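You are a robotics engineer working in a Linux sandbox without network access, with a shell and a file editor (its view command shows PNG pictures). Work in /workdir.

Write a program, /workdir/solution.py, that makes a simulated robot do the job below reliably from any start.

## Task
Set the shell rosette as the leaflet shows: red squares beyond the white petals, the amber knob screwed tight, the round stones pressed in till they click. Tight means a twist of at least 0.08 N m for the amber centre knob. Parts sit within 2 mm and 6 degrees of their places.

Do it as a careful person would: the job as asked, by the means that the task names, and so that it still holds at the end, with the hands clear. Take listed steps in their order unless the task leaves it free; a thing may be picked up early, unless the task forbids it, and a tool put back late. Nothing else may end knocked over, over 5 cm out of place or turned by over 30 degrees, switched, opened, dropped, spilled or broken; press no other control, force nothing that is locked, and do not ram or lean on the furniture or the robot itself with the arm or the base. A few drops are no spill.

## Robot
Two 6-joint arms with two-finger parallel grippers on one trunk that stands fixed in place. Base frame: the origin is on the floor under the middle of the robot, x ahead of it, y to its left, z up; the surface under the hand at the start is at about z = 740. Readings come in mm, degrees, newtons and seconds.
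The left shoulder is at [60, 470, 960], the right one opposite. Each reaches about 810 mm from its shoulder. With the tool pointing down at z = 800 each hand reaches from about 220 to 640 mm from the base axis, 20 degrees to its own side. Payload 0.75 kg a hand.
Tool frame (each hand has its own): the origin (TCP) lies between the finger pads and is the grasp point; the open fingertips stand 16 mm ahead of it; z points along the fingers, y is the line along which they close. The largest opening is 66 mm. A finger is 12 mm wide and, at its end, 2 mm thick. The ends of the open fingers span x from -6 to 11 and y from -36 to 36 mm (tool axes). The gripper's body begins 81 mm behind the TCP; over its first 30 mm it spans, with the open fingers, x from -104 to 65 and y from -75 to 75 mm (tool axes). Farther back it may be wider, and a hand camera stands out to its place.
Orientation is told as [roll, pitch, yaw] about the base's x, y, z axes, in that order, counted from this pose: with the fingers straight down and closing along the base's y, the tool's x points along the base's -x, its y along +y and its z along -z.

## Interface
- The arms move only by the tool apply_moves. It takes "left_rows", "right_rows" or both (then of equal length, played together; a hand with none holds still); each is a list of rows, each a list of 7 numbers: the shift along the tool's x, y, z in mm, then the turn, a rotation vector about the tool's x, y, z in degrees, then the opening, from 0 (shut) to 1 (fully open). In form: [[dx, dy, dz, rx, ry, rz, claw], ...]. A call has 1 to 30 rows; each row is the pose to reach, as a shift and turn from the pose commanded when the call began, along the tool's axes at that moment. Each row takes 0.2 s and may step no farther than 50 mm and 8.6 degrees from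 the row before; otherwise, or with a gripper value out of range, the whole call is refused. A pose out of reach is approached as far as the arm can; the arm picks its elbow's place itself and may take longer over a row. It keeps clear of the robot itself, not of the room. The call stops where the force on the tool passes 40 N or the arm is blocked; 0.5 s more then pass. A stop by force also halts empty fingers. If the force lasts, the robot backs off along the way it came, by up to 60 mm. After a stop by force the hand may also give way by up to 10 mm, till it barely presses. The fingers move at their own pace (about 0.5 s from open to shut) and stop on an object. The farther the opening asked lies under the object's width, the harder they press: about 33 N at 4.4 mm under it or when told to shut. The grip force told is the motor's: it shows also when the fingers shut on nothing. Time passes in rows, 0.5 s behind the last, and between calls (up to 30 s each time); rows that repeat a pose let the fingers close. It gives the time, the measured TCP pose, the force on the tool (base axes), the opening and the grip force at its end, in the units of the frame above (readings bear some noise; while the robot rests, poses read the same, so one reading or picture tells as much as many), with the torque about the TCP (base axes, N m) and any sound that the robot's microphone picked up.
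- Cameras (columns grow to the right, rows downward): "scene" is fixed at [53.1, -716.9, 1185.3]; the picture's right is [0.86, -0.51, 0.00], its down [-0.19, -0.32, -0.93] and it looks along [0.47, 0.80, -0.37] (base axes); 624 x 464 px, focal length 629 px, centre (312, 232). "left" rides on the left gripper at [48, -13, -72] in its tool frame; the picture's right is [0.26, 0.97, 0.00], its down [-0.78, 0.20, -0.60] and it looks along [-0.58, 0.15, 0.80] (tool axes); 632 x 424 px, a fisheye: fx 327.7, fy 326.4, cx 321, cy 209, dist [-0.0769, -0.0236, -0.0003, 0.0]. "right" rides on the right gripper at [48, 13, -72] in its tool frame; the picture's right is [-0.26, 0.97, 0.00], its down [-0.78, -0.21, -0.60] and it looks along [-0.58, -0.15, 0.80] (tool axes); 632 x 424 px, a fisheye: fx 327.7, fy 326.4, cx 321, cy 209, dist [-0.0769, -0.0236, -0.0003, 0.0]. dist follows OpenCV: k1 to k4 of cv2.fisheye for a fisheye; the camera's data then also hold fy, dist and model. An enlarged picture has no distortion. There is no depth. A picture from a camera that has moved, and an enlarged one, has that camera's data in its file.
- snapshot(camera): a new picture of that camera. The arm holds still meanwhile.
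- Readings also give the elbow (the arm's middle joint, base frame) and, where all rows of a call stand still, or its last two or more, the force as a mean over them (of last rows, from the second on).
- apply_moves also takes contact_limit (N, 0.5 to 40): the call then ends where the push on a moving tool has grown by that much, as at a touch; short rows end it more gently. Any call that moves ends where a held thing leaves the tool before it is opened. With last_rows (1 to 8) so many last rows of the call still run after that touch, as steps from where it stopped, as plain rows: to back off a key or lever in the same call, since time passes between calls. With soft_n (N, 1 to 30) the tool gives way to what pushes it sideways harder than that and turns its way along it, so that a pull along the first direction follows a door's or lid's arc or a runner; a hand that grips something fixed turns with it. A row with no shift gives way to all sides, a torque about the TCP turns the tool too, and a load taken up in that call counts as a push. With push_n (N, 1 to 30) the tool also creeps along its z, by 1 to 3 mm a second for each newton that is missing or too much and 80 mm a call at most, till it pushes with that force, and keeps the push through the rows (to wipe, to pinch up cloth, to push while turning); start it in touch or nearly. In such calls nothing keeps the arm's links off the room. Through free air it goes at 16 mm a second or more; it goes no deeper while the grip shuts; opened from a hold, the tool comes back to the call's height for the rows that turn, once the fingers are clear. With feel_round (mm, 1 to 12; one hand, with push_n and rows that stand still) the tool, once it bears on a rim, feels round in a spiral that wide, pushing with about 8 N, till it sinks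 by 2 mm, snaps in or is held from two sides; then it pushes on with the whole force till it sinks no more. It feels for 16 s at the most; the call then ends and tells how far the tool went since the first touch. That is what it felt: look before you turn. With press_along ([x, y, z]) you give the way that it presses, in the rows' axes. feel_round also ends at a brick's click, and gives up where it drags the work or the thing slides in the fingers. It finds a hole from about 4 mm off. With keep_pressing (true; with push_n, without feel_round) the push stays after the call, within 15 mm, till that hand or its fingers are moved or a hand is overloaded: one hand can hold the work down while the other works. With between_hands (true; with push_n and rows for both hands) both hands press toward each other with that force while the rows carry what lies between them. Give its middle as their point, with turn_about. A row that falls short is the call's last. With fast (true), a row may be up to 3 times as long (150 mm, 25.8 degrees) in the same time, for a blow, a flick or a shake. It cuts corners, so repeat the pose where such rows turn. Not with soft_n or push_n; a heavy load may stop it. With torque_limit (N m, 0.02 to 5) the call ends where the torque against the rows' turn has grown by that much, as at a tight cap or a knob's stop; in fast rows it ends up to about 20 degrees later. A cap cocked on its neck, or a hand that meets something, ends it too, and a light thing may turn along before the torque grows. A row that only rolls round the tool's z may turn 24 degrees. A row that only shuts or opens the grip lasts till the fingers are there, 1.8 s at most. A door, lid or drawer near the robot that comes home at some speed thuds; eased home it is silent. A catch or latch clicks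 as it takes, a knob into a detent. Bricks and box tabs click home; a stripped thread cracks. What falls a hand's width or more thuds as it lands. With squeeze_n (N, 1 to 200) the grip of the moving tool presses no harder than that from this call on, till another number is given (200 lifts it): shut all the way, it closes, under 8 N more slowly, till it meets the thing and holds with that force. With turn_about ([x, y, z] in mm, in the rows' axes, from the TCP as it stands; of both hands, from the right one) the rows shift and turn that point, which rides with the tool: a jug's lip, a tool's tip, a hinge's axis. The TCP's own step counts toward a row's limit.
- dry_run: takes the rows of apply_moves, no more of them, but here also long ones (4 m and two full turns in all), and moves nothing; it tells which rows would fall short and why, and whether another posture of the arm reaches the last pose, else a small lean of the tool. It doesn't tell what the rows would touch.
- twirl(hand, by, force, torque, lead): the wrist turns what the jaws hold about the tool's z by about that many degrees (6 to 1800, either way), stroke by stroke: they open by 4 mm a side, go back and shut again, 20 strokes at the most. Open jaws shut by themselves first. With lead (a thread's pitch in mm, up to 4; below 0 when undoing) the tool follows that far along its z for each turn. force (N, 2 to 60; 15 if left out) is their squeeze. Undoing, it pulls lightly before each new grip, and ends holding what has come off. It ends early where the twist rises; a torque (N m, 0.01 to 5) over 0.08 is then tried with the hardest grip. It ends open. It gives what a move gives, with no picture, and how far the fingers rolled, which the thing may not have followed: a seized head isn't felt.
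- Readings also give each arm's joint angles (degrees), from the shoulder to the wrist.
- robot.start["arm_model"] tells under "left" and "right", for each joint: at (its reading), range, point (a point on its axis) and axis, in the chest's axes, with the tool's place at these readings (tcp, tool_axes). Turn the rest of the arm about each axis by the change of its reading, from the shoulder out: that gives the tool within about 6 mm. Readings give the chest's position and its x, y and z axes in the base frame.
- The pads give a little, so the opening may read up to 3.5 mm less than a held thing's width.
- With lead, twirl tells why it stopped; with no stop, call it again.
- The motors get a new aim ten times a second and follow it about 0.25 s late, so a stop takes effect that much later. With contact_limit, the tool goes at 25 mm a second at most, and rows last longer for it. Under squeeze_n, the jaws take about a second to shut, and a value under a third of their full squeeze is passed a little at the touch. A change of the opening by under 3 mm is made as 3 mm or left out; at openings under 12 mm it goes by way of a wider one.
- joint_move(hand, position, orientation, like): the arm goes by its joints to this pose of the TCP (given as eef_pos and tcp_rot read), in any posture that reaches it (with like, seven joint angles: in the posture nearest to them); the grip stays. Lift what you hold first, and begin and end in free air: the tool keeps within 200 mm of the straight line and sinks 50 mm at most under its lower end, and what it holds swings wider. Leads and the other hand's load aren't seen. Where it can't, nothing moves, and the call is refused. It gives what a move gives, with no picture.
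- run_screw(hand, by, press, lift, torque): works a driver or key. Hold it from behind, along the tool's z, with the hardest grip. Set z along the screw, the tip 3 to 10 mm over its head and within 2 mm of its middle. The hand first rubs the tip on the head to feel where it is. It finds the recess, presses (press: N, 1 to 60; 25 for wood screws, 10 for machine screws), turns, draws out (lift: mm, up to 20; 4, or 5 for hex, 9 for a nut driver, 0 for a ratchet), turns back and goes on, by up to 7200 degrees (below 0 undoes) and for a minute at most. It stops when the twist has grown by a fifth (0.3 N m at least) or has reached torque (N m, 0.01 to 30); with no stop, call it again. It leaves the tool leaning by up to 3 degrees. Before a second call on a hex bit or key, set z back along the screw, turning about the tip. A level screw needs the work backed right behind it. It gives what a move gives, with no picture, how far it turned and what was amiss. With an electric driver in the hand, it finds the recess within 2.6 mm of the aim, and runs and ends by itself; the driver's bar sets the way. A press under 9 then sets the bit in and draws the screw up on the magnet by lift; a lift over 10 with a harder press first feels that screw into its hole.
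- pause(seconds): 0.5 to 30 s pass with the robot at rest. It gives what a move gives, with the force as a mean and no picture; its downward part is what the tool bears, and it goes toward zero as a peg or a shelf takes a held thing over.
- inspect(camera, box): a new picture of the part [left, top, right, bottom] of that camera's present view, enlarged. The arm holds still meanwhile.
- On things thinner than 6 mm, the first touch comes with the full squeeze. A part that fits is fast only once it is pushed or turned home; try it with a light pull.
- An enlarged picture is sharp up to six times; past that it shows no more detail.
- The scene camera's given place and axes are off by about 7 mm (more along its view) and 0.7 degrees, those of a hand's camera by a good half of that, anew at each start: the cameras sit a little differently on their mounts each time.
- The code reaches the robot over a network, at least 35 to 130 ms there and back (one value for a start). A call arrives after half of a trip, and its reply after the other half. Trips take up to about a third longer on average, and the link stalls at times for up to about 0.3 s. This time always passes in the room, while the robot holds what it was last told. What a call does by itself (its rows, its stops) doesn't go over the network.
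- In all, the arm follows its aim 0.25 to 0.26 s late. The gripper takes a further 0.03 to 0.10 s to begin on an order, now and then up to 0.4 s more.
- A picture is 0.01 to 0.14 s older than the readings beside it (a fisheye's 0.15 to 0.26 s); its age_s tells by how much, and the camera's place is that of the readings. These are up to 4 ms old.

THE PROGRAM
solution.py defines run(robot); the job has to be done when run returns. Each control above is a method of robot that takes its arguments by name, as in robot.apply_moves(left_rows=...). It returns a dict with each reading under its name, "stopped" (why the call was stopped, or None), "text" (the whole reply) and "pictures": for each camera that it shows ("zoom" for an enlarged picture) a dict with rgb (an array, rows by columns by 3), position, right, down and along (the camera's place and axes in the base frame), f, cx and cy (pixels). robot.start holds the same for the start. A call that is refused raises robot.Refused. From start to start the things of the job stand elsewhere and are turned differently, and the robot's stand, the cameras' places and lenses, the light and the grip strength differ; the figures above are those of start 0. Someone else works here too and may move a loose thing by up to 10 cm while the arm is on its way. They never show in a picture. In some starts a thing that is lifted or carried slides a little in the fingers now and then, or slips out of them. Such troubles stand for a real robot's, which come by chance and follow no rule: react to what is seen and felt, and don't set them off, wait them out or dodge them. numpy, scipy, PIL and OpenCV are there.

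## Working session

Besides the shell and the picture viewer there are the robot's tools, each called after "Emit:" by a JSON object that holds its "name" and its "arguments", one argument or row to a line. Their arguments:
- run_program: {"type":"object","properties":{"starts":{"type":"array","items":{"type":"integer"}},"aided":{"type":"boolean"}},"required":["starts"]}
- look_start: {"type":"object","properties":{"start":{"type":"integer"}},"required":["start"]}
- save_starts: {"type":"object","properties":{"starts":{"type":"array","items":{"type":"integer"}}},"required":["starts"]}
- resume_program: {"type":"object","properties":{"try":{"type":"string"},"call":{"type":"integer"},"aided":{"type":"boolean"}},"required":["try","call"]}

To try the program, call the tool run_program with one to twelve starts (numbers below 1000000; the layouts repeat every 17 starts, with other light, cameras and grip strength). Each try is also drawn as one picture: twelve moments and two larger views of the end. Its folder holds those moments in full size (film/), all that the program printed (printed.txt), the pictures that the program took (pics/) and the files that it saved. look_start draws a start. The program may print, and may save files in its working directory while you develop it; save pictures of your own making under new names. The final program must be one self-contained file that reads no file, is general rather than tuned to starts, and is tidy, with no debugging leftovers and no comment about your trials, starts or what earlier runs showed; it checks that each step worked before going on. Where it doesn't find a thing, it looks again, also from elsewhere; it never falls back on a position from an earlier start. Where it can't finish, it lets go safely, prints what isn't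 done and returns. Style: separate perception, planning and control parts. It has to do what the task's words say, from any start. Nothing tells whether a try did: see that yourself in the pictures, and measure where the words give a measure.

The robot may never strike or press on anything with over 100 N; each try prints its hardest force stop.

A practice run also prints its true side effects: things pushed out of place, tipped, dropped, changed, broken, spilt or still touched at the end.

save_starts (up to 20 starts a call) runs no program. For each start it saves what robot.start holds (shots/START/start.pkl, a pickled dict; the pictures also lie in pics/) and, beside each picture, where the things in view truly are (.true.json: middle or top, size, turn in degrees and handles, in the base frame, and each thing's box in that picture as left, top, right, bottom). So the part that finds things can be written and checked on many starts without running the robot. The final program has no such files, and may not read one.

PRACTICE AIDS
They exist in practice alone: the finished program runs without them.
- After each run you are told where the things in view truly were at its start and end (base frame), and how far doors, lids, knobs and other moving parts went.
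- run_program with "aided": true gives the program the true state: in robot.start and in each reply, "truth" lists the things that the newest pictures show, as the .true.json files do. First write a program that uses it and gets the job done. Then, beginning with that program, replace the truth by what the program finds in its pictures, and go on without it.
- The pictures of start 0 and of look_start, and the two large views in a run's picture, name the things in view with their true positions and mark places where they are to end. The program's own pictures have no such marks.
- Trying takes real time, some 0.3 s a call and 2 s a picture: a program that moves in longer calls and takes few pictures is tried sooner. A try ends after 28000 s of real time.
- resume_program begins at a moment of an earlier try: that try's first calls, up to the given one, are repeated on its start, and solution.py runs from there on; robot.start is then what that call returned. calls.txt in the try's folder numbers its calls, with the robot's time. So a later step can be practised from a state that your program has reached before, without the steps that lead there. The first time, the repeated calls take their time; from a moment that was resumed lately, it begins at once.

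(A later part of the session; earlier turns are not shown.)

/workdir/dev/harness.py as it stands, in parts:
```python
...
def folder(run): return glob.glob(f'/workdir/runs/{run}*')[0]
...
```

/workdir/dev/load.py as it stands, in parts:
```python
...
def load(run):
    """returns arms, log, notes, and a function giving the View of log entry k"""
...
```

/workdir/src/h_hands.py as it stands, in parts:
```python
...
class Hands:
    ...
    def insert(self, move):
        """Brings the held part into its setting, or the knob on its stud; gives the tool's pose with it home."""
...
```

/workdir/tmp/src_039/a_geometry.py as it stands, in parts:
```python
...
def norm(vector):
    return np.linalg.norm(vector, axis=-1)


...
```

```bash
cd /workdir; cat src/h_hands.py
```

```text
from g_scout import *
# ======================================================================================
# Handling: picking, putting down, seating, screwing, pressing and dragging
# ======================================================================================


class Hands:
    """Carries out single moves, and checks each of them."""

    HOVER, STROKE, TIGHT = 24.0, 156.0, 0.19
    DITHER = np.array([0, 0, 1, 1, 1, 1])[:, None] * about(2, 90.0 * np.arange(6))[..., 0]

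    def __init__(self, scout):
        self.scout, self.bench = scout, scout.bench

    def hover(self, arm, tool):
        """Goes to a place just above a tool pose."""
        goal = shifted(tool, self.HOVER * EZ)
        if arm.load is None:
            arm.opening = FULL_GAP
        if not self.scout.travel(arm, arm.joints_for(goal), 16) or norm(arm.miss(goal)) > 25:
            raise Setback("the arm was stopped on its way" + " or lost its load" * (arm.load is not None))

    def rise(self, arm):
        return arm.glide(shifted(arm.pose(), self.HOVER * EZ))

    def close_on(self, arm, tool, width, spare=SPARE):
        """Comes down round a thing and grips it; a grip that turns out shallow is taken anew."""
        arm.opening = width + spare
        arm.glide(shifted(tool, 12 * EZ))
        arm.settle(shifted(tool, 12 * EZ), 1.8, 6, tries=2)
        for last in (False, True):
            arm.settle(tool, 0.9, 1.4)
            if norm(arm.miss(tool)) > 3.5:
                raise Setback("the fingers don't get down round their aim")
            arm.grip(0)
            trace("shut", arm.gap(), width, arm.miss(tool))
            if not max(width - 5.5, 1.5) < arm.gap() < width + 2.5:
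                raise Setback("the fingers didn't close as they should")
            if last or arm.miss(tool)[2] < 2.4:
                return
            arm.grip(width + spare)

    def let_go(self, arm, spare=SPARE):
        """Eases off, opens the fingers a little, and takes them clear."""
        arm.push(0 * EZ)
        arm.grip(arm.gap() + 1.5 + spare)
        if arm.load is not None:
            arm.load.part.held, arm.load = False, None
        self.rise(arm)

    def approach(self, move):
        """Hovers over a loose part, and sees exactly where it lies."""
        arm, part = move.arm, move.part
        self.hover(arm, part.pose @ move.grasp)
        view = arm.look(part.place + CUBE * part.shape.radius, 4)
        pose, share = refit_part(view, part.colour, part.pose, np.diag([0.02, 0.02, 0.3, 4, 4, 0.02]),
                                 self.bench.floor(part.place))
        trace("pick refit", offset(part.pose, pose), share)
        if share < 0.35 or part.shape.apart(part.pose, pose) > 6:
            raise Setback(f"{part} doesn't lie as it was seen")
        part.lies_at(frame(part.pose[:3, :3], pose[:3, 3]) if part.shape.folds > 4 else pose)

    def topple(self, move, stroke):
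        """Strokes a stone that lies on its side forward and up with the shut fingertips, to tip it onto its sole."""
        arm, part = move.arm, move.part
        self.approach(move)
        tool = part.pose @ move.grasp
        arm.grip(0)
        arm.glide(shifted(tool, 10 * EZ))
        arm.settle(tool, 1.5, 1.8)
        trace("topple from", arm.miss(tool))
        arm.glide(shifted(tool, stroke * [0.25, 0.25, 0]), 5)
        arm.glide(shifted(tool, stroke), 5)
        trace("topple to", arm.miss(shifted(tool, stroke)))
        part.place, part.pose = part.place + stroke * [0.7, 0.7, 0], None
        self.rise(arm)

    def pick(self, move):
        arm, part = move.arm, move.part
        part.fumbles.append((arm, part.pose @ move.grasp))
        self.approach(move)
        self.close_on(arm, part.pose @ move.grasp, move.width)
        move.grasp = inv(part.pose) @ arm.pose()
        move.grasp[:3, 3] += move.grasp[:3, 1] * centring(part.shape, move.grasp)
        arm.load, part.held, part.fumbles = move, True, []
        if not self.rise(arm):
            raise Setback(f"{part} slipped from the fingers")

    def look_at_load(self, move, points=np.zeros((0, 3))):
        """A picture of the held part, and the part's corners; its place in the fingers is brought up to date."""
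        arm, part = move.arm, move.part
        view = arm.look(np.vstack([put(arm.pose() @ inv(move.grasp), part.shape.corners), points]), 12)
        guess, axes = view.tool @ inv(move.grasp), np.kron(np.eye(2), view.tool[:3, :3])
        pose, share = refit_part(view, part.colour, guess, axes @ np.diag([0.02, 0.5, 0.05, 2, 0.01, 1]) @ axes.T)
        if part.shape.folds > 4:
            pose = pose @ frame(about(2, rotvec(inv(pose) @ guess)[2]))
        trace("in hand", axes.T @ offset(guess, pose), share)
        if share > 0.35:
            move.grasp = inv(pose) @ view.tool
        elif move.seat is not None:
            raise Setback(f"{part} sits badly in the fingers")
        return view, put(pose, part.shape.corners)

    def put_down(self, move):
        arm, part = move.arm, move.part
        self.hover(arm, move.drop)
        self.look_at_load(move)
        lowest = min(put(move.drop @ inv(move.grasp), part.shape.corners)[:, 2].min(),
                     put(move.drop, hand_points(move.width))[:, 2].min())
        tool = shifted(move.drop, (MAT_Z - lowest) * EZ)
        arm.glide(shifted(tool, 4 * EZ), 6)
        for _ in range(2):
            if arm.miss(tool)[2] > 1.2:
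                arm.lower(arm.miss(tool)[2] + 1)
        trace("down", arm.miss(tool))
        part.place, part.pose = put(arm.pose() @ inv(move.grasp), part.shape.middle), None
        self.let_go(arm)

    def insert(self, move):
        """Brings the held part into its setting, or the knob on its stud; gives the tool's pose with it home."""
        arm, part, bench = move.arm, move.part, self.bench
        entry = STUD_HEIGHT if part.shape is KNOB else RIM_HEIGHT
        self.hover(arm, bench.plaque @ move.seat @ move.grasp)
        for aside in self.DITHER:
            view, body = self.look_at_load(move, put(bench.plaque @ move.seat, CUBE * [42, 42, 0]))
            plaque = self.scout.check_plaque(view, [body])
            tool = frame((bench.plaque @ move.seat)[:3, :3], (plaque @ move.seat)[:3, 3] + aside) @ move.grasp
            trace("as held", arm.joints_for(tool), strain(arm, arm.joints_for(tool)), np.degrees(np.arcsin(tool[2, 1])), bench.room(tool, hand_points(move.width - 4 + SPARE), part, 0.05 * (TIP[2] - hand_points(move.width - 4 + SPARE)[:, 2])))
            if not np.isfinite(grasp_costs(bench, arm, part, tool[None], move.width - 4, -3.5, 8)[0]):
                raise Setback(f"{part} can't be set as it is held")
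            if arm.miss(tool)[2] > entry + 9:
                arm.glide(shifted(tool, (entry + 5) * EZ))
            arm.settle(shifted(tool, (entry - 1.5) * EZ), 0.6, 3, rise=5.5)
            arm.lower(arm.miss(tool)[2] - entry + RIM_HEIGHT + 2)
            trace("lowered", arm.miss(tool), arm.value("ft_force")[2], tool)
            if arm.miss(tool)[2] > entry - 2.5:
                arm.bear_down(tool, 4)
                trace("pushed", arm.miss(tool), arm.value("ft_force")[2], tool)
            if arm.gap() < move.width - 6:
                raise Setback(f"{part} slipped from the fingers")
            if arm.miss(tool)[2] < entry - 1.3:
                return tool
            arm.glide(shifted(tool, (entry + 6) * EZ))
        raise Setback(f"{part} doesn't go in")

    def set_stone(self, move):
        """Sets the held stone; a round one is pushed in while the fingers still keep it straight."""
        arm, part = move.arm, move.part
        clicks, snaps = arm.link.clicks, part.shape is ROUND
        tool = self.insert(move)
        for force in (8, 13) * snaps:
            if arm.link.clicks == clicks:
                arm.bear_down(tool, force)
                trace("held press", force, arm.miss(tool), arm.value("ft_force")[2])
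        part.seat, part.presses = move.seat, 0
        part.lies_at(self.bench.plaque @ part.seat)
        self.let_go(arm, SPARE - 4)
        part.fast = snaps and arm.link.clicks > clicks

    def press(self, move):
        """Presses on a stone with the shut fingertips: a round one till it clicks, others lightly home.

        A stone that is pressed off its middle tips and takes the fingertips along; they next aim against that.
        """
        arm, part = move.arm, move.part
        self.hover(arm, part.pose @ move.grasp)
        part.presses += 1
        if not self.scout.sees_set(arm, part) and part.presses == 1:
            part.seat, part.pose = None, None
            raise Setback(f"{part} doesn't sit in its setting")
        clicks, snaps, highest = arm.link.clicks, part.shape is ROUND, 0
        tool = shifted(part.pose @ move.grasp, 1.5 * self.DITHER[part.presses % len(self.DITHER)])
        arm.grip(0)
        for _ in range(3):
            arm.glide(shifted(tool, 7 * EZ))
            arm.settle(tool, 1.0, 3.5, rise=6)
            arm.lower(arm.miss(tool)[2] + 1)
            touch = arm.miss(tool)
            trace("touch", arm.miss(tool), arm.value("ft_force")[2], tool)
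            for force in (10, 16, 21) if snaps else (5,):
                free = arm.bear_down(tool, force)
                trace("press", force, arm.miss(tool), arm.value("ft_force")[2], tool)
                home = arm.link.clicks > clicks if snaps else arm.miss(tool)[2] < 1.8
                if home or not free or norm(arm.miss(tool)[:2]) > 5:
                    break
            highest, slide = max(highest, touch[2]), (arm.miss(tool) - touch) * [1, 1, 0]
            arm.push(0 * EZ)
            if home:
                break
            tool = shifted(tool, -1.8 * unit(slide))
        self.rise(arm)
        part.fast = arm.link.clicks > clicks if snaps else home
        if not part.fast:
            if part.presses > 1 + snaps or highest > 3.6:
                part.seat, part.pose = None, None
            raise Setback(f"{part} doesn't go home")

    def start_knob(self, move):
        """Puts the knob on its stud and gives it its first turn."""
        arm, twins = move.arm, move.seat @ KNOB.twins
        rolls = arm.joints_for(self.bench.plaque @ twins @ move.grasp)[:, 5]
        move.seat = twins[np.abs(rolls + self.STROKE - 10).argmin()]
        self.insert(move)
        move.part.seat = move.seat
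        move.part.lies_at(self.bench.plaque @ move.seat)
        self.turn_knob(arm, self.STROKE)

    def twist(self, arm):
        """The torque against screwing in, with the wrist's own friction (about 0.05 N m) in it."""
        return arm.value("moment")[2]

    def turn_knob(self, arm, roll, force=5.5):
        """One stroke; bearing down keeps the plaque from turning along. True if the twist has ended it."""
        arm.push(-force * EZ)
        for angle in np.linspace(arm.joints()[5], roll, 4)[1:]:
            stiff = not arm.roll(angle, torque_limit=0.15 if roll > 0 else 0.6) or self.twist(arm) > self.TIGHT
            trace("stroke", arm.joints()[5], self.twist(arm) * 1000, arm.gap(), arm.value("ft_force"), arm.value("eef_pos"))
            if stiff:
                break
        self.let_go(arm)
        return stiff

    def take_knob(self, arm, knob, roll):
        """Grips the knob on its stud with the wrist at an angle; gives how high it still stands."""
        self.hover(arm, knob_grip(self.bench, arm, roll))
        view = arm.look(put(self.bench.plaque, CUBE * [48, 48, 8]), 4)
        height = knob_height(view, self.scout.check_plaque(view))
        if height is None:
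            self.bench.lose(knob)
            raise Setback("the knob doesn't stand on its stud")
        self.close_on(arm, knob_grip(self.bench, arm, roll), KNOB_WIDTH)
        return height

    def tighten(self, arm):
        """Turns the gripped knob on in small steps; True once it has borne the full twist."""
        arm.push(-9 * EZ)
        start, hits = arm.joints()[5], 0
        for step in range(1, 12):
            if not arm.roll(start + 3 * step):
                break
            hits += self.twist(arm) > self.TIGHT
            trace("tighten", arm.joints()[5], self.twist(arm) * 1000, arm.gap())
            if hits == 2:
                break
        self.let_go(arm)
        return hits == 2

    def screw(self, arm, knob):
        """Screws the knob down, stroke by stroke, and tightens it."""
        for _ in range(12):
            height = self.take_knob(arm, knob, -self.STROKE)
            if self.turn_knob(arm, self.STROKE, 8 if height < 2.2 else 5.5):
                height = self.take_knob(arm, knob, 0)
                if self.tighten(arm):
                    if height < 2.8:
                        knob.fast = True
                        return
                    self.take_knob(arm, knob, self.STROKE)
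                    self.turn_knob(arm, -self.STROKE)
        raise Setback("the knob doesn't come tight")

    def drag(self, move, shift):
        """Slides the plaque over the mat, by its knob or its stud."""
        arm, bench = move.arm, self.bench
        self.hover(arm, bench.plaque @ move.grasp)
        self.scout.check_plaque(arm.look(put(bench.plaque, CUBE * [55, 55, 0]), 4))
        tool = bench.plaque @ move.grasp
        self.close_on(arm, tool, move.width, SPARE - 3)
        before = arm.miss(tool)
        goal = shifted(tool, before * [1, 1, 0] + shift)
        if arm.glide(goal) and norm(arm.miss(goal)[:2]) > 3:
            arm.glide(shifted(goal, np.clip(-arm.miss(goal), -15, 15) * [1, 1, 0]))
        arm.push(0 * EZ)
        trace("dragged", arm.miss(shifted(tool, shift)), arm.gap(), arm.value("ft_force"))
        bench.move_plaque(shifted(bench.plaque, (arm.miss(tool) - before) * [1, 1, 0]))
        self.let_go(arm, SPARE - 3)
        arm.grip(FULL_GAP)
        self.scout.check_plaque(arm.look(put(bench.plaque, CUBE * [55, 55, 0]), 4))

    def stand_clear(self, arm):
        """After a setback: frees the hand, and puts down what it still holds."""
        move = arm.load
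        if move is not None and arm.gap() < move.width - 7:
            move.part.place = put(arm.pose(), TIP)
            move.part.place[2] = MAT_Z
            self.bench.lose(move.part)
            arm.load = move = None
        low = self.bench.room(arm.pose(), arm.points()) < 10
        if move is None:
            if low:
                self.let_go(arm, SPARE - 4)
            return
        if low:
            self.rise(arm)
        self.scout.find_plaque(arm)
        move.seat, move.drop = None, plan_drop(self.bench, move)
        if move.drop is None:
            raise GiveUp("there is no room to put a part down")
        self.put_down(move)
```

```bash
cd /workdir; cat src/d_parts.py
```

```text
from c_plaque import *
# ======================================================================================
# Perception: the parts, by their colours and their outlines
# ======================================================================================

TINTS = {"white": (-0.07, 0.16), "pink": (0.34, 0.27), "red": (0.93, 0.08),
         "blue": (-0.34, 0.77), "teal": (-0.77, 0.16), "amber": (0.2, -0.8)}
REACHES, SHADE = (4, 2.5, 1.6, 1.0, 0.7, 0.7), 0.5
RESTING, LOOSE = np.diag([0, 0, 0.4, 4, 4, 0]), np.diag([0.003] * 3 + [1e-4] * 3)


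def ramp(values, low, high):
    return np.clip((values - low) / (high - low), 0, 1)


def likeness(rgb, mat, colour):
    """How surely each pixel has the colour of a part, from 0 to 1."""
    red, blue, light = tint(rgb, mat)
    if colour == "white":
        return ramp(light, 0.1, 0.35) * ramp(blue, 0.02, 0.1) * ramp(-np.abs(red + 0.06), -0.2, -0.12)
    a, b = TINTS[colour]
    along, across = (red * a + blue * b) / (a * a + b * b), (blue * a - red * b) / (a * a + b * b)
    spread = 0.75 if colour == "amber" else 0.4
    return (ramp(along, 0.35, 0.6) * ramp(spread - np.abs(across) / np.maximum(along, 0.1), -0.1, 0.1)
            * ramp(light + np.maximum(red, blue), -1.2, -0.8))


def silhouette(view, points, count):
    """Evenly spaced places on the outline of a convex body: its points, their pixels, the normals."""
    pixels = view.project(points)
    ring = cv2.convexHull(pixels.astype(np.float32), returnPoints=False)[:, 0]
    after = np.roll(ring, -1)
    sides = pixels[after] - pixels[ring]
    ends = np.cumsum(norm(sides))
    stations = (np.arange(count) + 0.5) * ends[-1] / count
    side = np.searchsorted(ends, stations)
    share = 1 - ((ends[side] - stations) / norm(sides[side]))[:, None]
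    places = points[ring[side]] * (1 - share) + points[after[side]] * share
    return places, view.project(places), unit(sides[side][:, ::-1] * [1, -1])


def tangent_planes(view, pixels, normals):
    """Outward normals of the planes through the camera and lines in its picture."""
    local = np.c_[normals * view.focal, -(normals * (pixels - view.centre)).sum(1)]
    return unit(local) @ view.pose[:3, :3].T


def outline_odds(colours, mat, colour, pitch, blur, rimmed, strict):
    """Weights for places along lines out of a part: its colour ends at its outline, and no rim lies within.

    Taken strictly, nothing of another colour lies within, not even a flank that mirrors its surroundings.
    """
    beyond, dim = (np.cumsum(likeness(colours, shade * mat, colour)[:, ::-1], 1)[:, ::-1] * pitch
                   for shade in (1, SHADE))
    if strict and colour != "white":
        within = np.clip(np.cumsum(dim < 0.15, 1) * pitch * (dim[:, :1] > 0.15) - blur - 0.5, 0, 1)
    else:
        gold = likeness(colours, mat, "amber") * (beyond < 0.3) * (rimmed and colour != "amber")
        within = np.clip(np.cumsum(gold, 1) * pitch - blur - 0.2, 0, 0.6)
    return np.exp(-(np.maximum(beyond - blur, 0) + within) / 0.8)


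def trace_edges(view, points, colour, reach, count=64, floor=0, strict=False):
    """Looks for the sharp edge of a body within reach of where its outline is expected.

    Gives the outline's points, the planes that the edges lie in, and how clear each edge is
    (below zero where it is hidden, or lower than the floor).
    """
    places, pixels, normals = silhouette(view, points, count)
    scale = view.focal / max(put(inv(view.pose), places)[:, 2].mean(), 30)
    pitch = max(0.7, reach * scale / 24)
    half = int(np.ceil((reach * scale + 4) / pitch))
    steps = np.arange(-half, half + 1) * pitch
    lines = pixels[:, None] + normals[:, None] * steps[:, None]
    beside = normals[:, None, ::-1] * [1, -1] * max(1.0, 0.15 * scale)
    colours = np.mean([sample(view.rgb, lines + k * beside) for k in (-2, -1, 0, 1, 2)], 0)
    slopes = norm(ndimage.gaussian_filter1d(np.log(colours + 30), max(1, 1.0 / pitch), axis=1, order=1))
    slopes = np.sqrt(slopes / pitch + 1e-6)
    if colour:
        slopes = slopes * outline_odds(colours, view.mat, colour, pitch / scale, 1.5 / scale, floor > 0, strict)
    place, height, inside = edge_peaks(slopes * np.exp(-0.35 * (steps / steps[-1]) ** 2), steps)
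    clear = ramp(height, 0.06, 0.14) * inside
    core = lines[:, np.abs(steps) <= 0.7 * scale + 2]
    hidden = ~view.shows(core).all(1) | (places[:, 2] < floor)
    if colour:
        hidden |= view.behind_fingers(core).any(1)
        hidden |= view.behind_fingers((pixels + normals * place[:, None])[:, None])[:, 0]
    return places, tangent_planes(view, pixels + normals * place[:, None], normals), np.where(hidden, -1, clear)


def align(poses, terms, prior, softness):
    """One robust step that brings a body's points onto their planes; gives its poses and the misses.

    Each picture has a term and a pose. As a camera's place is never quite right, the further poses
    may shift a little against the first one. The prior is a pose and a stiffness about it.
    """
    points, normals, levels, weights = (np.concatenate(values) for values in zip(*terms))
    owners = np.repeat(np.arange(len(terms)), [len(term[0]) for term in terms])
    misses = (points * normals).sum(1) - levels
    slopes = np.hstack([normals, np.radians(np.cross(points - poses[owners, :3, 3], normals)),
                        *(normals * (owners == k)[:, None] for k in range(1, len(terms)))])
    slips = (poses[1:, :3, 3] - poses[0, :3, 3]).ravel()
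    stiffness = np.diag(np.r_[[1e-3] * 3, [2e-4] * 3, [0.3] * len(slips)])
    stiffness[:6, :6] += prior[1]
    pull, change = np.r_[prior[1] @ offset(poses[0], prior[0]), -0.3 * slips], np.zeros(len(stiffness))
    for _ in range(4):
        trust = np.maximum(weights, 0) / (1 + ((misses + slopes @ change) / softness) ** 2)
        change = np.linalg.solve(slopes.T * trust @ slopes + stiffness, pull - slopes.T @ (trust * misses))
    change /= max(1, np.abs(change).max() / 25)
    places = poses[:, :3, 3] + change[:3] + np.r_[0, 0, 0, change[6:]].reshape(-1, 3)
    return frame(rot(change[3:6]) @ poses[:, :3, :3], places), misses + slopes @ change


def fit_edges(views, corners, colour, pose, prior, reaches, floor, strict=False):
    """Refines a part's pose on its edges; also gives the share of its outline that agrees."""
    poses = np.array([pose] * len(views))
    for reach in reaches:
        terms = []
        for view, pose in zip(views, poses):
            places, normals, clear = trace_edges(view, put(pose, corners), colour, reach, floor=floor, strict=strict)
            terms.append((places, normals, normals @ view.pose[:3, 3], clear))
        poses, misses = align(poses, terms, prior, reach / 4)
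    clear = np.concatenate([term[3] for term in terms])
    agreeing = (np.maximum(clear, 0) * np.exp(-(misses / 0.2) ** 2)).sum()
    return poses[0], agreeing / max((clear >= 0).sum(), 24 * len(views))


def colour_patch(view, colour, place, radius):
    """The outline in pixels of the patch of a colour that lies nearest to a place, or None."""
    middle = view.project(place)
    span = radius * view.focal / max(put(inv(view.pose), place)[2], 20)
    stride = max(1, int(span / 80))
    axes = [np.arange(max(0, int(m - span)), min(size, int(m + span)), stride) for m, size in zip(middle, view.size)]
    if min(map(len, axes)) < 5:
        return None
    pixels = np.stack(np.meshgrid(*axes), -1)
    colours, free = sample(view.rgb, pixels), ~view.behind_fingers(pixels)
    shade = np.clip(np.median(colours[free, 1]) / view.mat[1], SHADE, 1.1) if free.any() else 1
    mask = (likeness(colours, shade * view.mat, colour) > 0.4) & free
    grain = max(2, int(span / stride / radius * (4 if colour == "amber" else 1)))
    mask = cv2.morphologyEx(mask.astype(np.uint8), cv2.MORPH_CLOSE, np.ones((3, 3), np.uint8))
    mask = ndimage.binary_opening(ndimage.binary_fill_holes(mask), np.ones((grain, grain)))
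    labels, count = ndimage.label(mask)
    patches = [pixels[labels == k + 1] for k in range(count)]
    patches = [p for p in patches if len(p) * (stride * radius / span) ** 2 > 50]
    if not patches:
        return None
    return cv2.convexHull(min(patches, key=lambda p: norm(p.mean(0) - middle)).astype(np.float32))[:, 0]


def patch_planes(views, colour, place, radius):
    """Planes that touch a part's colour patches from all round, and how far the part must reach each."""
    normals, found = about(2, np.arange(0, 360, 11.25))[:, :2, 0], []
    for view in views:
        patch = colour_patch(view, colour, place, radius)
        if patch is None:
            return None
        pixels = patch[(normals @ patch.T).argmax(1)]
        outside = pixels[:, None] + normals[:, None] * np.array([2, 5, 9])[:, None]
        free = view.shows(outside).all(1) & ~view.behind_fingers(outside).any(1)
        planes = tangent_planes(view, pixels, normals)
        found.append((planes, planes @ view.pose[:3, 3] + 0.3, free * (0.15 if colour == "white" else 0.5)))
    return [np.concatenate(values) for values in zip(*found)]


def fit_patches(planes, corners, pose, prior, rounds=7):
    """Rough pose of a part from the planes round its colour patches, and the mean misfit."""
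    normals, levels, snug = planes
    for _ in range(rounds):
        placed = put(pose, corners)
        points = placed[(normals @ placed.T).argmax(1)]
        weights = np.where((points * normals).sum(1) < levels, 1, snug)
        (pose,), misses = align(pose[None], [(points, normals, levels, weights)], prior, 1.5)
    return pose, np.mean(weights * np.log1p(misses ** 2))


def best_fits(views, planes, shape, colour, starts, stiffness, count, floor):
    """Edge fits from those of the starting poses that go best with the colour patches.

    The height is set freer in the end, as the camera's own height is known only to a few millimetres.
    """
    rough = [(*fit_patches(planes, shape.corners, start, (start, stiffness)), start) for start in starts]
    tried, fits, freer = [], [], stiffness * [1, 1, 0.15, 1, 1, 1]
    for pose, _, start in sorted(rough, key=lambda fit: fit[1]):
        if len(tried) < count and all(shape.apart(pose, other) > 1.5 for other in tried):
            tried.append(pose)
            pose, _ = fit_edges(views, shape.corners, colour, pose, (start, stiffness), REACHES[:4], floor)
            fits.append(fit_edges(views, shape.corners, colour, pose, (start, freer), REACHES[3:], floor))
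    return fits


def sole_evidence(view, shape, pose):
    """From -1 to 1: whether the crisp rim of the flat sole shows where this pose would have it."""
    sight = view.pose[:3, 3] - pose[:3, 3]
    if unit(sight) @ pose[:3, 2] > -0.3 or shape is KNOB:
        return 0
    places, pixels, normals = silhouette(view, put(pose, shape.corners[shape.corners[:, 2] == 0]), 240)
    lines = pixels[:, None] + normals[:, None] * np.linspace(-1.2, 1.2, 49)[:, None] * view.focal / norm(sight)
    colours = ndimage.uniform_filter1d(np.log(sample(view.rgb, lines) + 30), 10, axis=0, mode="wrap")
    fine, coarse = (ndimage.gaussian_filter1d(colours, width, axis=1, order=1) for width in (1.5, 4.5))
    facing = (unit(places - pose[:3, 3]) - pose[:3, 2]) @ unit(sight)
    crisp = norm(fine - coarse)[facing > min(0.7, np.median(facing)), 16:33].max(1)
    return 2 * ramp(np.percentile(crisp, 30), 0.005, 0.015) - 1


def locate_part(views, colour, place, levels, floor):
    """The pose of a loose part, the share of its outline that agrees, and its lead over other attitudes.

    It may rest in any of its ways on one of the given levels, or lean on something. What lies
    lower than the floor may be hidden.
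    """
    shape, fits, starts = SHAPES[colour], [], []
    planes = patch_planes(views, colour, place, 35)
    if planes is None:
        return None, 0, 0
    for level, (way, rest) in itertools.product(levels, enumerate(shape.rests)):
        turns = np.arange(0, 360 / shape.folds if way < 2 else 360, 30 if shape is SQUARE and way < 2 else 45)
        starts += [frame(about(2, turns), np.r_[place[:2], level]) @ rest]
        fits += best_fits(views, planes, shape, colour, starts[-1], RESTING, 3, floor)
    if max(share for _, share in fits) < 0.75:
        leaning = best_fits(views, planes, shape, colour, np.vstack(starts[:len(shape.rests)]), LOOSE, 8, floor)
        fits += [(pose, share - 0.1) for pose, share in leaning if shape.lean(pose) > 7 or not levels]
    scores = np.array([share + 0.2 * np.mean([sole_evidence(view, shape, pose) for view in views])
                       for pose, share in fits])
    pose, share = fits[scores.argmax()]
    rivals = [angle_between(other[2, :3], shape.twins[:, :3, :3] @ pose[2, :3]).min() > 20 for other, _ in fits]
    return shape.upheld(pose), share, scores.max() - scores[rivals].max(initial=0)


def refit_part(view, colour, guess, stiffness, floor=0):
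    """The pose of a part that should lie near a guess, and the share of its outline that agrees."""
    shape, prior = SHAPES[colour], (guess, stiffness)
    fits = [fit_edges([view], shape.corners, colour, guess, prior, REACHES[first:], floor, strict)
            for first, strict in ((1, False), (3, False), (2, True))]
    if max(share for _, share in fits) < 0.7:
        planes = patch_planes([view], colour, put(guess, shape.middle), 30)
        if planes is None:
            pose, share = fit_edges([view], shape.corners, colour, guess, prior, REACHES, floor)
            return pose, share - 0.2
        rough = fit_patches(planes, shape.corners, guess, prior)[0]
        fits += [fit_edges([view], shape.corners, colour, start, prior, REACHES, floor) for start in (guess, rough)]
    return max(fits, key=lambda fit: fit[1] - 0.04 * norm(offset(guess, fit[0])[:3]))


def shows_colour(view, colour, pose):
    """Whether a part's colour shows on most of its top, were it at this pose."""
    shape = SHAPES[colour]
    colours = view.colours_at(put(pose, shape.corners[shape.corners[:, 2] > shape.height - 1.5]))
    return np.mean(likeness(np.nan_to_num(colours), SHADE * view.mat, colour) > 0.4) > 0.4


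def spills_over(view, colour, pose):
    """Whether a part's colour shows outside the outline that it would have at this pose."""
    _, pixels, normals = silhouette(view, put(pose, SHAPES[colour].corners), 48)
    outside = pixels + normals * 2.1 * view.focal / put(inv(view.pose), pose[:3, 3])[2]
    return np.mean(likeness(sample(view.rgb, outside), view.mat, colour) > 0.5) > 0.05


def sits_well(view, colour, seat):
    """Whether a stone lies level in its setting; only a square has room enough to lie turned in it."""
    shape = SHAPES[colour]
    pose, share = refit_part(view, colour, seat, np.diag([0.1, 0.1, 0.1, 0.02, 0.02, 0.02]), seat[2, 3] + 6.5)
    change = offset(seat, pose)
    trace("seat", colour, change, share, seat)
    return (share > 0.3 and norm(change[:2]) < 1.8 and change[2] < 2.8 and norm(change[3:5]) < 5
            and (shape is not SQUARE or abs(change[5]) < 5)
            and shows_colour(view, colour, seat) and not spills_over(view, colour, pose))


def knob_height(view, plaque):
    """How high over the plaque's face the knob stands on the stud; None if it doesn't."""
    guesses = [plaque @ frame(place=(height - RIM_HEIGHT) * EZ) for height in (1, 5.5)]
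    stiffness = np.diag([0.3, 0.3, 0.01, 1, 1, 4])
    fits = [refit_part(view, "amber", guess, stiffness, plaque[2, 3]) for guess in guesses]
    pose, share = max(fits, key=lambda fit: fit[1])
    place = (inv(plaque) @ pose)[:3, 3] + RIM_HEIGHT * EZ
    trace("knob", place, share)
    return place[2] if share > 0.3 and norm(place[:2]) < 2.5 else None


def finger_edges(view):
    """Points on the fingertips' outlines, and the planes in the camera's frame that they are seen in."""
    shift = np.zeros(3)
    for reach in (3, 1.5, 0.8):
        fingers = [(FINGER_END + EY * view.gap / 2) * [1, side, 1] + shift for side in (-1, 1)]
        traces = [trace_edges(view, put(view.tool, finger), None, reach, 90) for finger in fingers]
        places, normals, clear = (np.concatenate(values) for values in zip(*traces))
        points = put(inv(view.tool), places) - shift
        found = (clear > 0.5) & (points[:, 2] > -5)
        term = places[found], normals[found], normals[found] @ view.pose[:3, 3], clear[found]
        rigid = view.tool, np.diag([0.05] * 3 + [1e3] * 3)
        shift = shift + (inv(view.tool) @ align(view.tool[None], [term], rigid, reach / 4)[0])[0, :3, 3]
    return points[found], normals[found] @ view.pose[:3, :3]


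def mat_colour(views, plaque):
    """The colour of the mat, from a ring round the near side of the plaque."""
    radius, angle = grid([120, 130, 140], np.arange(80, 280, 5))
    ring = plaque[:3, 3] * [1, 1, 0] + MAT_Z * EZ + radius[:, None] * about(2, angle)[..., 0]
    colours = np.vstack([view.colours_at(ring) for view in views])
    colours = colours[colours[:, 0] > 1.2 * colours[:, 2]]
    return np.median(colours, 0)


def chart(views):
    """The table from above: a grid of places, and the median tint that the views give each."""
    x, y = np.meshgrid(np.arange(150, 950, 2.0), np.arange(-560, 560, 2.0), indexing="ij")
    places = np.stack([x, y, np.full_like(x, MAT_Z)], -1)
    tints = np.sort([np.stack(tint(view.colours_at(places), view.mat), -1).astype(np.float16) for view in views], 0)
    middle = (~np.isnan(tints)).sum(0, keepdims=True) // 2
    return places, np.nan_to_num(np.take_along_axis(tints, middle, 0)[0].astype(np.float32), nan=-1)


def find_mat(places, tints, plaque):
    """The mat's pose and half sizes: the patch of its colour that the plaque lies on."""
    plain = (norm(tints[..., :2]) < 0.09) & (np.abs(tints[..., 2]) < 0.6)
    distance = norm(places[..., :2] - plaque[:2, 3])
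    labels, _ = ndimage.label(ndimage.binary_opening(plain & (distance > PLAQUE_RADIUS), np.ones((9, 9))))
    near = np.bincount(labels[(labels > 0) & (distance < 170)]).argmax()
    middle, size, turn = cv2.minAreaRect(places[labels == near][:, :2].astype(np.float32))
    quarter = round(turn / 90)
    return frame(about(2, turn - 90 * quarter), np.r_[middle, MAT_Z]), np.roll(size, quarter) / 2 + 1


def find_leaflet(places, tints, mat, half):
    """Pose and half width of the leaflet's foot: the first step up in brightness behind the mat."""
    depth = put(inv(mat), places)[..., 0] - half[0]
    light = ndimage.uniform_filter(tints[..., 2], 3)
    rise = np.roll(light, -2, 0) - np.roll(light, 3, 0)
    steps = (rise > 0.22) & (np.roll(light, -2, 0) > -0.1) & (np.roll(light, 4, 0) > -0.9)
    steps &= (depth > 20) & (depth < 200)
    columns = np.flatnonzero(steps.any(0))
    feet = places[steps.argmax(0)[columns], columns]
    best = np.zeros(len(feet), bool)
    for a, b in itertools.combinations(feet[::6], 2):
        if abs(b[0] - a[0]) < 0.4 * abs(b[1] - a[1]):
            best = max(best, np.abs(np.cross(feet - a, unit(b - a))[:, 2]) < 4, key=np.sum)
    line = max(np.split(feet[best], np.flatnonzero(np.diff(feet[best, 1]) > 25) + 1), key=len)
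    if len(line) < 80:
        return mat @ frame(place=[half[0] + 35, 0, TABLE_Z - MAT_Z]), half[1]
    slope, start = np.polyfit(line[:, 1], line[:, 0], 1)
    middle, seen = (line[0, 1] + line[-1, 1]) / 2, np.ptp(line[:, 1]) / 2
    pose = frame(about(2, -np.degrees(np.arctan(slope))), [start + slope * middle - 5, middle, TABLE_Z])
    return pose, max(seen, 2 * LEAFLET_HALF - seen)


def stands_out(view, place):
    """From 0 to 1: whether a bright patch ends sharply on most sides, unlike glare or a corner of paper."""
    lines = view.project(place + about(2, np.arange(0, 360, 15))[:, None, :, 0] * np.arange(28)[:, None])
    light = np.log(sample(view.rgb, lines).mean(-1) + 10)
    seen = np.cumprod(view.shows(lines) & ~view.behind_fingers(lines), 1)[:, 3:]
    return ramp(np.percentile(((light[:, :-3] - light[:, 3:]) * seen).max(1), 35), 0.17, 0.35)


def spot_parts(view, plaque):
    """Colour, rough place and worth of every patch in a picture that could be a part."""
    spots = []
    for colour in TINTS:
        mask = (likeness(cv2.blur(view.rgb, (2, 2)), view.mat, colour) > 0.45) & (view.fingers == 0)
        mask = cv2.morphologyEx(mask.astype(np.uint8), cv2.MORPH_CLOSE, np.ones((3, 3), np.uint8))
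        grain = int(max(2, (6 if colour == "amber" else 3) * view.focal / (view.pose[2, 3] - MAT_Z) / 1.2))
        mask = cv2.morphologyEx(mask, cv2.MORPH_OPEN, np.ones((grain, grain), np.uint8))
        _, _, boxes, middles = cv2.connectedComponentsWithStats(mask)
        for box, middle in zip(boxes[1:], middles[1:]):
            place = view.on_level(middle, RIM_Z + SHAPES[colour].middle[2] - 2)
            if norm((place - plaque[:3, 3])[:2]) > PLAQUE_RADIUS:
                place = view.on_level(middle, MAT_Z + SHAPES[colour].middle[2] + 1)
            local, ray = put(inv(view.pose), place), view.rays(middle)
            area = box[4] * (local[2] / view.focal) ** 2 * local[2] / norm(local)
            least, most = (300, 1800) if colour == "amber" else (130, 1500)
            if least < area < most and -ray[2] > 0.4 and box[4] > 0.3 * box[2] * box[3]:
                worth = ray[2] ** 4 * min(area / least, 2.5) * (stands_out(view, place) if colour == "white" else 1)
                spots += [(colour, place, worth)] * int(worth > 0.03)
    return spots
```

```bash
cd /workdir; grep -n -E "SETBACK|====|stock" runs/042_start97/trace.txt | cut -c1-130 | awk -F: '{print $2}' | awk '$1>=440' | head -120; cat dev/tr.py; tail -20 runs/042_start97/printed.txt
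```

```text
 447 ==== white [636.3 282.5 757.7] 0 2
 462 ==== white [489.1 256.4 757.1] 1 2
 482 ==== press left 2.50
 493 stock white [427.2 204.1 757.7]
 493 ==== white [427.2 204.1 757.7] 0 1
 509 ==== white [489.9 256.2 757.4] 1 1
 532 ==== press left 7.50
 534 SETBACK the white petal doesn't sit in its setting
 536 ==== white [511.6 88.6 776.7] 2 1
 556 ==== press left 7.50
 558 SETBACK the white petal doesn't sit in its setting
 560 ==== white [511.6 88.2 776.7] 3 1
 582 ==== press left 7.50
 584 SETBACK the white petal doesn't sit in its setting
 586 ==== white [511.8 88.2 776.7] 4 1
 607 ==== press left 7.50
 609 SETBACK the white petal doesn't sit in its setting
 611 ==== white [511.2 88.8 776.7] 5 1
 613 ==== white [510.1 89.3 777.8] 6 1
 630 ==== press left 7.50
 632 SETBACK the white petal doesn't sit in its setting
 634 ==== white [510.3 89.4 776.7] 7 1
 655 ==== press left 5.00
 657 SETBACK the white petal doesn't sit in its setting
 659 ==== white [509.8 90.0 776.7] 8 1
 667 SETBACK the fingers didn't close as they should
 672 ==== white [509.2 89.8 777.2] 9 1
 692 ==== press left 5.00
 694 SETBACK the white petal doesn't sit in its setting
 696 ==== white [509.9 90.5 776.7] 10 1
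 715 ==== press left 5.00
 717 SETBACK the white petal doesn't sit in its setting
 719 ==== white [509.1 91.6 776.7] 11 1
 736 ==== white [499.8 255.2 758.4] 12 1
 755 ==== white [497.6 256.3 761.7] 13 1
 765 ==== white [496.8 242.0 761.4] 14 1
 783 ==== press left 5.00
 792 ==== pink [559.4 203.1 757.7] 0 3
 814 ==== press left 7.50
 823 ==== pink [626.8 167.2 757.7] 0 2
 840 ==== pink [497.2 256.7 757.1] 1 2
 848 SETBACK the pink petal slipped from the fingers
 853 stock pink [492.4 271.2 757.7]
 853 ==== pink [492.4 271.2 757.7] 0 2
 872 ==== press left 0.00
 882 ==== pink [585.5 255.5 757.4] 1 1
 904 ==== press left 0.00
 913 ==== teal [369.2 182.0 757.7] 0 6
 931 ==== teal [413.8 205.0 766.5] 1 5
 955 ==== drag [8.0 -168.0 0.0] left 30.00
 970 ==== teal [538.0 -209.5 756.8] 1 4
 994 ==== press right 0.00
1004 ==== teal [400.7 -249.4 757.2] 1 3
1024 ==== press right 0.00
1026 SETBACK the teal round stone doesn't sit in its setting
1028 stock teal [453.8 -172.9 779.7]
1028 ==== teal [453.8 -172.9 779.7] 0 0
1044 ==== teal [486.4 -153.2 776.7] 2 3
1048 SETBACK the teal round stone isn't where it was seen
1052 ==== teal [449.4 -258.1 757.3] 1 3
1071 ==== teal [401.4 -226.3 760.5] 1 2
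1086 ==== teal [401.8 -265.6 760.6] 2 2
1101 ==== teal [401.2 -265.1 759.2] 3 2
1124 ==== press right 10.00
1188 SETBACK the next teal round stone is nowhere to be seen
1242 SETBACK the next teal round stone is nowhere to be seen
1296 SETBACK the next teal round stone is nowhere to be seen
"""truth of the things of a colour at some calls: tr.py RUN word n n n"""
from harness import *
L=pickle.load(open(folder(sys.argv[1])+'/log.pkl','rb'))[0]
for n in map(int,sys.argv[3:]):
    while not L[n][2].get('truth'): n+=1
    print(n,L[n][0],[(t['centre'],t['yaw'],t['tilt']) for t in L[n][2]['truth'] if any(w in t['name'] for w in sys.argv[2].split(','))])
Setback: the white petal doesn't sit in its setting.
Setback: the white petal doesn't sit in its setting.
Setback: the white petal doesn't sit in its setting.
Setback: the white petal doesn't sit in its setting.
Setback: the white petal doesn't sit in its setting.
Setback: the white petal doesn't sit in its setting.
Setback: the fingers didn't close as they should.
Setback: the white petal doesn't sit in its setting.
Setback: the white petal doesn't sit in its setting.
Setback: the pink petal slipped from the fingers.
Setback: the teal round stone doesn't sit in its setting.
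Setback: the teal round stone isn't where it was seen.
Setback: the next teal round stone is nowhere to be seen.
Setback: the next teal round stone is nowhere to be seen.
Setback: the next teal round stone is nowhere to be seen.
enough
real 1721
```

```bash
cd /workdir; python3 - <<'E'
import sys
sys.path.insert(0,'dev')
from harness import *
L=pickle.load(open(folder('042_start97')+'/log.pkl','rb'))[0]
prev={}
for n,e in enumerate(L):
    t=e[2].get('truth') if isinstance(e[2],dict) else None
    if not t: continue
    for x in t:
        if 'teal' in x['name'] or 'white' in x['name']:
            c=np.array(x['centre'])
            k=x['name']
            if k not in prev or np.linalg.norm(prev[k]-c)>8:
                if n<800: print(n,e[0],k,x['centre'],x['tilt'])
                prev[k]=c
E
```

```text
Traceback (most recent call last):
  File "<stdin>", line 7, in <module>
TypeError: 'int' object is not subscriptable
```

```bash
cd /workdir; cat dev/harness.py; python3 - <<'E'
import sys
sys.path.insert(0,'dev')
from harness import *
L=pickle.load(open(folder('042_start97')+'/log.pkl','rb'))[0]
print(type(L), len(L))
k=list(L)[:3]; print(k)
print(L[500][2].get('truth'))
E
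```

```text
"""dev harness: tracing, checkpoints, perception cases and resuming"""
import sys,builtins,os,copy,glob; sys.path[:0]=['/workdir/src','/workdir/dev']
from rec import *
import c_plaque,d_parts,e_planning,f_control,g_scout,h_hands,i_job
MODS=[c_plaque,d_parts,e_planning,f_control,g_scout,h_hands,i_job]; M=vars(i_job)
np.set_printoptions(precision=1,suppress=True,linewidth=170)
CUR={'setbacks':0,'most':99,'limit':1e9,'t0':time.time(),'live':True}
class Enough(BaseException): pass
def folder(run): return glob.glob(f'/workdir/runs/{run}*')[0]
def fmt(x):
    if isinstance(x,(float,np.floating)): return f'{x:.2f}'
    if isinstance(x,(list,np.ndarray)):
        try: return '['+' '.join(f'{v:.1f}' for v in np.ravel(x))+']'
        except Exception: return str(x)
    return str(x)
def truth_near(p):
    r=CUR['robot']; T=[t for t in (r.log.get(r.n,(0,0,{}))[2].get('truth') or []) if 'plaque' not in t['name']]
    d=lambda t:np.linalg.norm(np.array(t['centre'])[:2]-p[:2]); t=min(T,key=d,default=None)
    return '' if t is None or d(t)>15 else f"TRUE z {t['centre'][2]:.0f} tilt {t['tilt']}"
def trace(*a):
    if a[0] in('seat','touch','press','lowered','pushed'): a=a[:-1]+(truth_near(a[-1][:3,3]) if CUR.get('robot') else '',)
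    r=CUR.get('robot'); line=f"{r.n if r else 0:4d} "+' '.join(fmt(x) for x in a)
    if CUR['live']:
        with open('trace.txt','a') as f: f.write(line+'\n')
    elif not CUR.get('quiet'): print(line)
    CUR['setbacks']+=a[0]=='SETBACK'
builtins.trace=trace
def wrap(robot,base=0):
    r=Rec(robot,base); CUR['robot']=r; return r
_init=c_plaque.View.__init__
def init(s,picture,arm): s.n=CUR['robot'].n; _init(s,picture,arm)
c_plaque.View.__init__=init
class _P(pickle.Pickler):
    def persistent_id(s,o):
        n=type(o).__name__
        if n=='View': return ('view',pickle.dumps({k:v for k,v in vars(o).items() if k not in('rgb','fingers','arm')}))
        return ('shape',o.name) if n=='Shape' else ('link',) if n=='Link' else None
def unpickler(f,where,link=None):
    class U(pickle.Unpickler):
        def persistent_load(s,i):
            if i[0]=='view':
                v=M['View'].__new__(M['View']); vars(v).update(pickle.loads(i[1])); v.rgb=cv2.imread(f'{where}/v/{v.n}.png')[...,::-1].astype(np.float32)
                v.fingers=v.mask(M['put'](M['inv'](v.pose)@v.tool,(p+M['EY']*v.gap/2)*[1,side,1]) for side in(-1,1) for p in M['FINGER_PIECES']); return v
            return link if i[0]=='link' else next(v for v in M['SHAPES'].values() if v.name==i[1])
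        def find_class(s,m,name): return M[name] if name in M and m[1]=='_' else super().find_class(m,name)
    return U(f)
def spy(name):
    f=M[name]
    def g(*a,**k):
        if CUR.get('cases',True) and CUR.get('robot') is not None:
            d=CUR.get('dir','.')+'/cases'; os.makedirs(d,exist_ok=True); n=CUR['robot'].n
            _P(open(f'{d}/{name}_{n}_{len(glob.glob(f"{d}/{name}_{n}_*"))}.pkl','wb')).dump((a,k))
        return f(*a,**k)
    for m in MODS:
        if name in vars(m): setattr(m,name,g)
for name in ('refit_part','locate_part','trace_plaque','sits_well','knob_height','spot_parts'): spy(name)
def case(run,name,n,i=0): d=folder(run); return unpickler(open(f'{d}/cases/{name}_{n}_{i}.pkl','rb'),d).load()
def cases(run,name):
    return sorted(tuple(int(x) for x in f[:-4].split('_')[-2:]) for f in glob.glob(f'{folder(run)}/cases/{name}_[0-9]*'))
def checkpoint(scout,**more):
    if not CUR['live']: return
    r=CUR['robot']; link=scout.arms[0].link
    for a in scout.arms: a.last_read=(None,None)
    os.makedirs('ck',exist_ok=True)
    if not os.path.exists('ck/start.pkl'): pickle.dump(r.start,open('ck/start.pkl','wb'))
    lens=[a.lens for a in scout.arms]
    for a in scout.arms: a.lens=None
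    _P(open(f'ck/{r.n}.pkl','wb')).dump(dict(n=r.n,scout=scout,state={k:v for k,v in link.state.items() if k!='pictures'},more=more))
    for a,l in zip(scout.arms,lens): a.lens=l
    done=sum(1+p.fast for p in scout.bench.parts if p.seat is not None)
    CUR['idle']=0 if done!=CUR.get('done') else CUR['idle']+1; CUR['done']=done
    if CUR['idle']>16 or CUR['setbacks']>CUR['most'] or time.time()-CUR['t0']>CUR['limit']: raise Enough()
builtins.checkpoint=checkpoint
def revive(r,run,n):
    job=M['Job'].__new__(M['Job']); link=M['Link'](r); d=folder(run)
    c=unpickler(open(f'{d}/ck/{n}.pkl','rb'),d,link).load(); start=pickle.load(open(f'{d}/ck/start.pkl','rb'))
    for a in c['scout'].arms: a.lens=start['pictures'][a.name]
    link.state=r.start if 'left_eef_pos' in r.start else c['state']; r.start=start
    for p in c['scout'].bench.parts+c['scout'].bench.phantoms: vars(p).setdefault('stranded',False); vars(p).setdefault('shunts',0); vars(p).setdefault('fumbles',[]); vars(p).setdefault('first_place',p.place)
    c['scout'].bench.lost=list(c['scout'].bench.lost) if isinstance(c['scout'].bench.lost,list) else []
    S=c['scout']; job.scout,job.arms,job.bench,job.hands,job.done=S,S.arms,S.bench,M['Hands'](S),False
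    return job
def restore(robot,run,n):
    r=wrap(robot,n); return r,revive(r,run,n)
def offline(): CUR.update(live=False,cases=False); np.set_printoptions(precision=2)
def replay(run,n,record=False):
    CUR.update(live=False,cases=record,dir=folder(run)); r=CUR['robot']=Replay(folder(run),n); return revive(r,run,n)
def bgr(v): return np.ascontiguousarray(v.rgb[...,::-1].astype(np.uint8))
def draw(im,v,P,col=(0,255,0)):
    h=cv2.convexHull(v.project(P).astype(np.float32))[:,0]; cv2.polylines(im,[(h*16).astype(np.int32)],True,col,1,cv2.LINE_AA,4); return im
def go(robot,most=99,limit=1e9,resume=None):
    CUR.update(most=most,limit=limit,t0=time.time(),setbacks=0)
    if resume: r,job=restore(robot,*resume)
    else: r=wrap(robot); job=M['Job'](r)
    try:
        for stage in (job.work,job.withdraw):
            try: stage()
            except (M['Setback'],M['GiveUp']) as e: print('Stopping',e)
        print(job.report())
    except Enough: print('enough')
    finally: r.save(); print('real',round(time.time()-CUR['t0']))
<class 'dict'> 1301
[1, 2, 3]
[{'name': 'round plaque', 'centre': [467.0, 86.0, 764.0], 'size': [210.0, 209.0, 29.0], 'yaw': -84.0, 'tilt': 0, 'foot_top_z': [750.0, 779.0]}, {'name': 'white shell petal', 'centre': [442.0, 122.0, 777.0], 'size': [40.0, 22.0, 15.0], 'yaw': 126.0, 'tilt': 0, 'foot_top_z': [770.0, 785.0]}, {'name': 'red square stone', 'centre': [528.0, -249.0, 757.0], 'size': [18.0, 18.0, 15.0], 'yaw': 49.0, 'tilt': 0, 'foot_top_z': [750.0, 765.0]}, {'name': 'pink shell petal', 'centre': [583.0, 256.0, 757.0], 'size': [40.0, 22.0, 15.0], 'yaw': 150.0, 'tilt': 0, 'foot_top_z': [750.0, 765.0]}, {'name': 'blue square stone', 'centre': [490.0, -225.0, 757.0], 'size': [18.0, 18.0, 15.0], 'yaw': -149.0, 'tilt': 0, 'foot_top_z': [750.0, 765.0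]}, {'name': 'white shell petal', 'centre': [415.0, 206.0, 757.0], 'size': [40.0, 22.0, 15.0], 'yaw': -7.0, 'tilt': 0, 'foot_top_z': [750.0, 765.0]}, {'name': 'red square stone', 'centre': [489.0, -268.0, 757.0], 'size': [18.0, 18.0, 15.0], 'yaw': -98.0, 'tilt': 0, 'foot_top_z': [750.0, 765.0]}, {'name': 'pink shell petal', 'centre': [623.0, 170.0, 757.0], 'size': [40.0, 22.0, 15.0], 'yaw': 82.0, 'tilt': 0, 'foot_top_z': [750.0, 765.0]}, {'name': 'blue square stone', 'centre': [659.0, -191.0, 757.0], 'size': [18.0, 18.0, 15.0], 'yaw': 52.0, 'tilt': 0, 'foot_top_z': [750.0, 765.0]}, {'name': 'white shell petal', 'centre': [449.0, 47.0, 777.0], 'size': [40.0, 22.0, 15.0], 'yaw': -115.0, 'tilt': 0, 'foot_top_z': [770.0, 785.0]}, {'name': 'red square stone', 'centre': [677.0, -275.0, 757.0], 'size': [18.0, 18.0, 15.0], 'yaw': 155.0, 'tilt': 0, 'foot_top_z': [750.0, 765.0]}, {'name': 'pink shell petal', 'centre': [555.0, 209.0, 757.0], 'size': [40.0, 22.0, 15.0], 'yaw': -49.0, 'tilt': 0, 'foot_top_z': [750.0, 765.0]}, {'name': 'blue square stone', 'centre': [586.0, -218.0, 757.0], 'size': [18.0, 18.0, 15.0], 'yaw': -79.0, 'tilt': 0, 'foot_top_z': [750.0, 765.0]}, {'name': 'teal round stone', 'centre': [367.0, 189.0, 747.0], 'size': [21.0, 21.0, 15.0], 'yaw': 174.0, 'tilt': 0, 'foot_top_z': [740.0, 755.0]}, {'name': 'teal round stone', 'centre': [411.0, 206.0, 772.0], 'size': [21.0, 21.0, 15.0], 'yaw': 16.0, 'tilt': 0, 'foot_top_z': [765.0, 780.0]}, {'name': 'teal round stone', 'centre': [399.0, 241.0, 757.0], 'size': [21.0, 21.0, 15.0], 'yaw': -39.0, 'tilt': 0, 'foot_top_z': [750.0, 765.0]}]
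```

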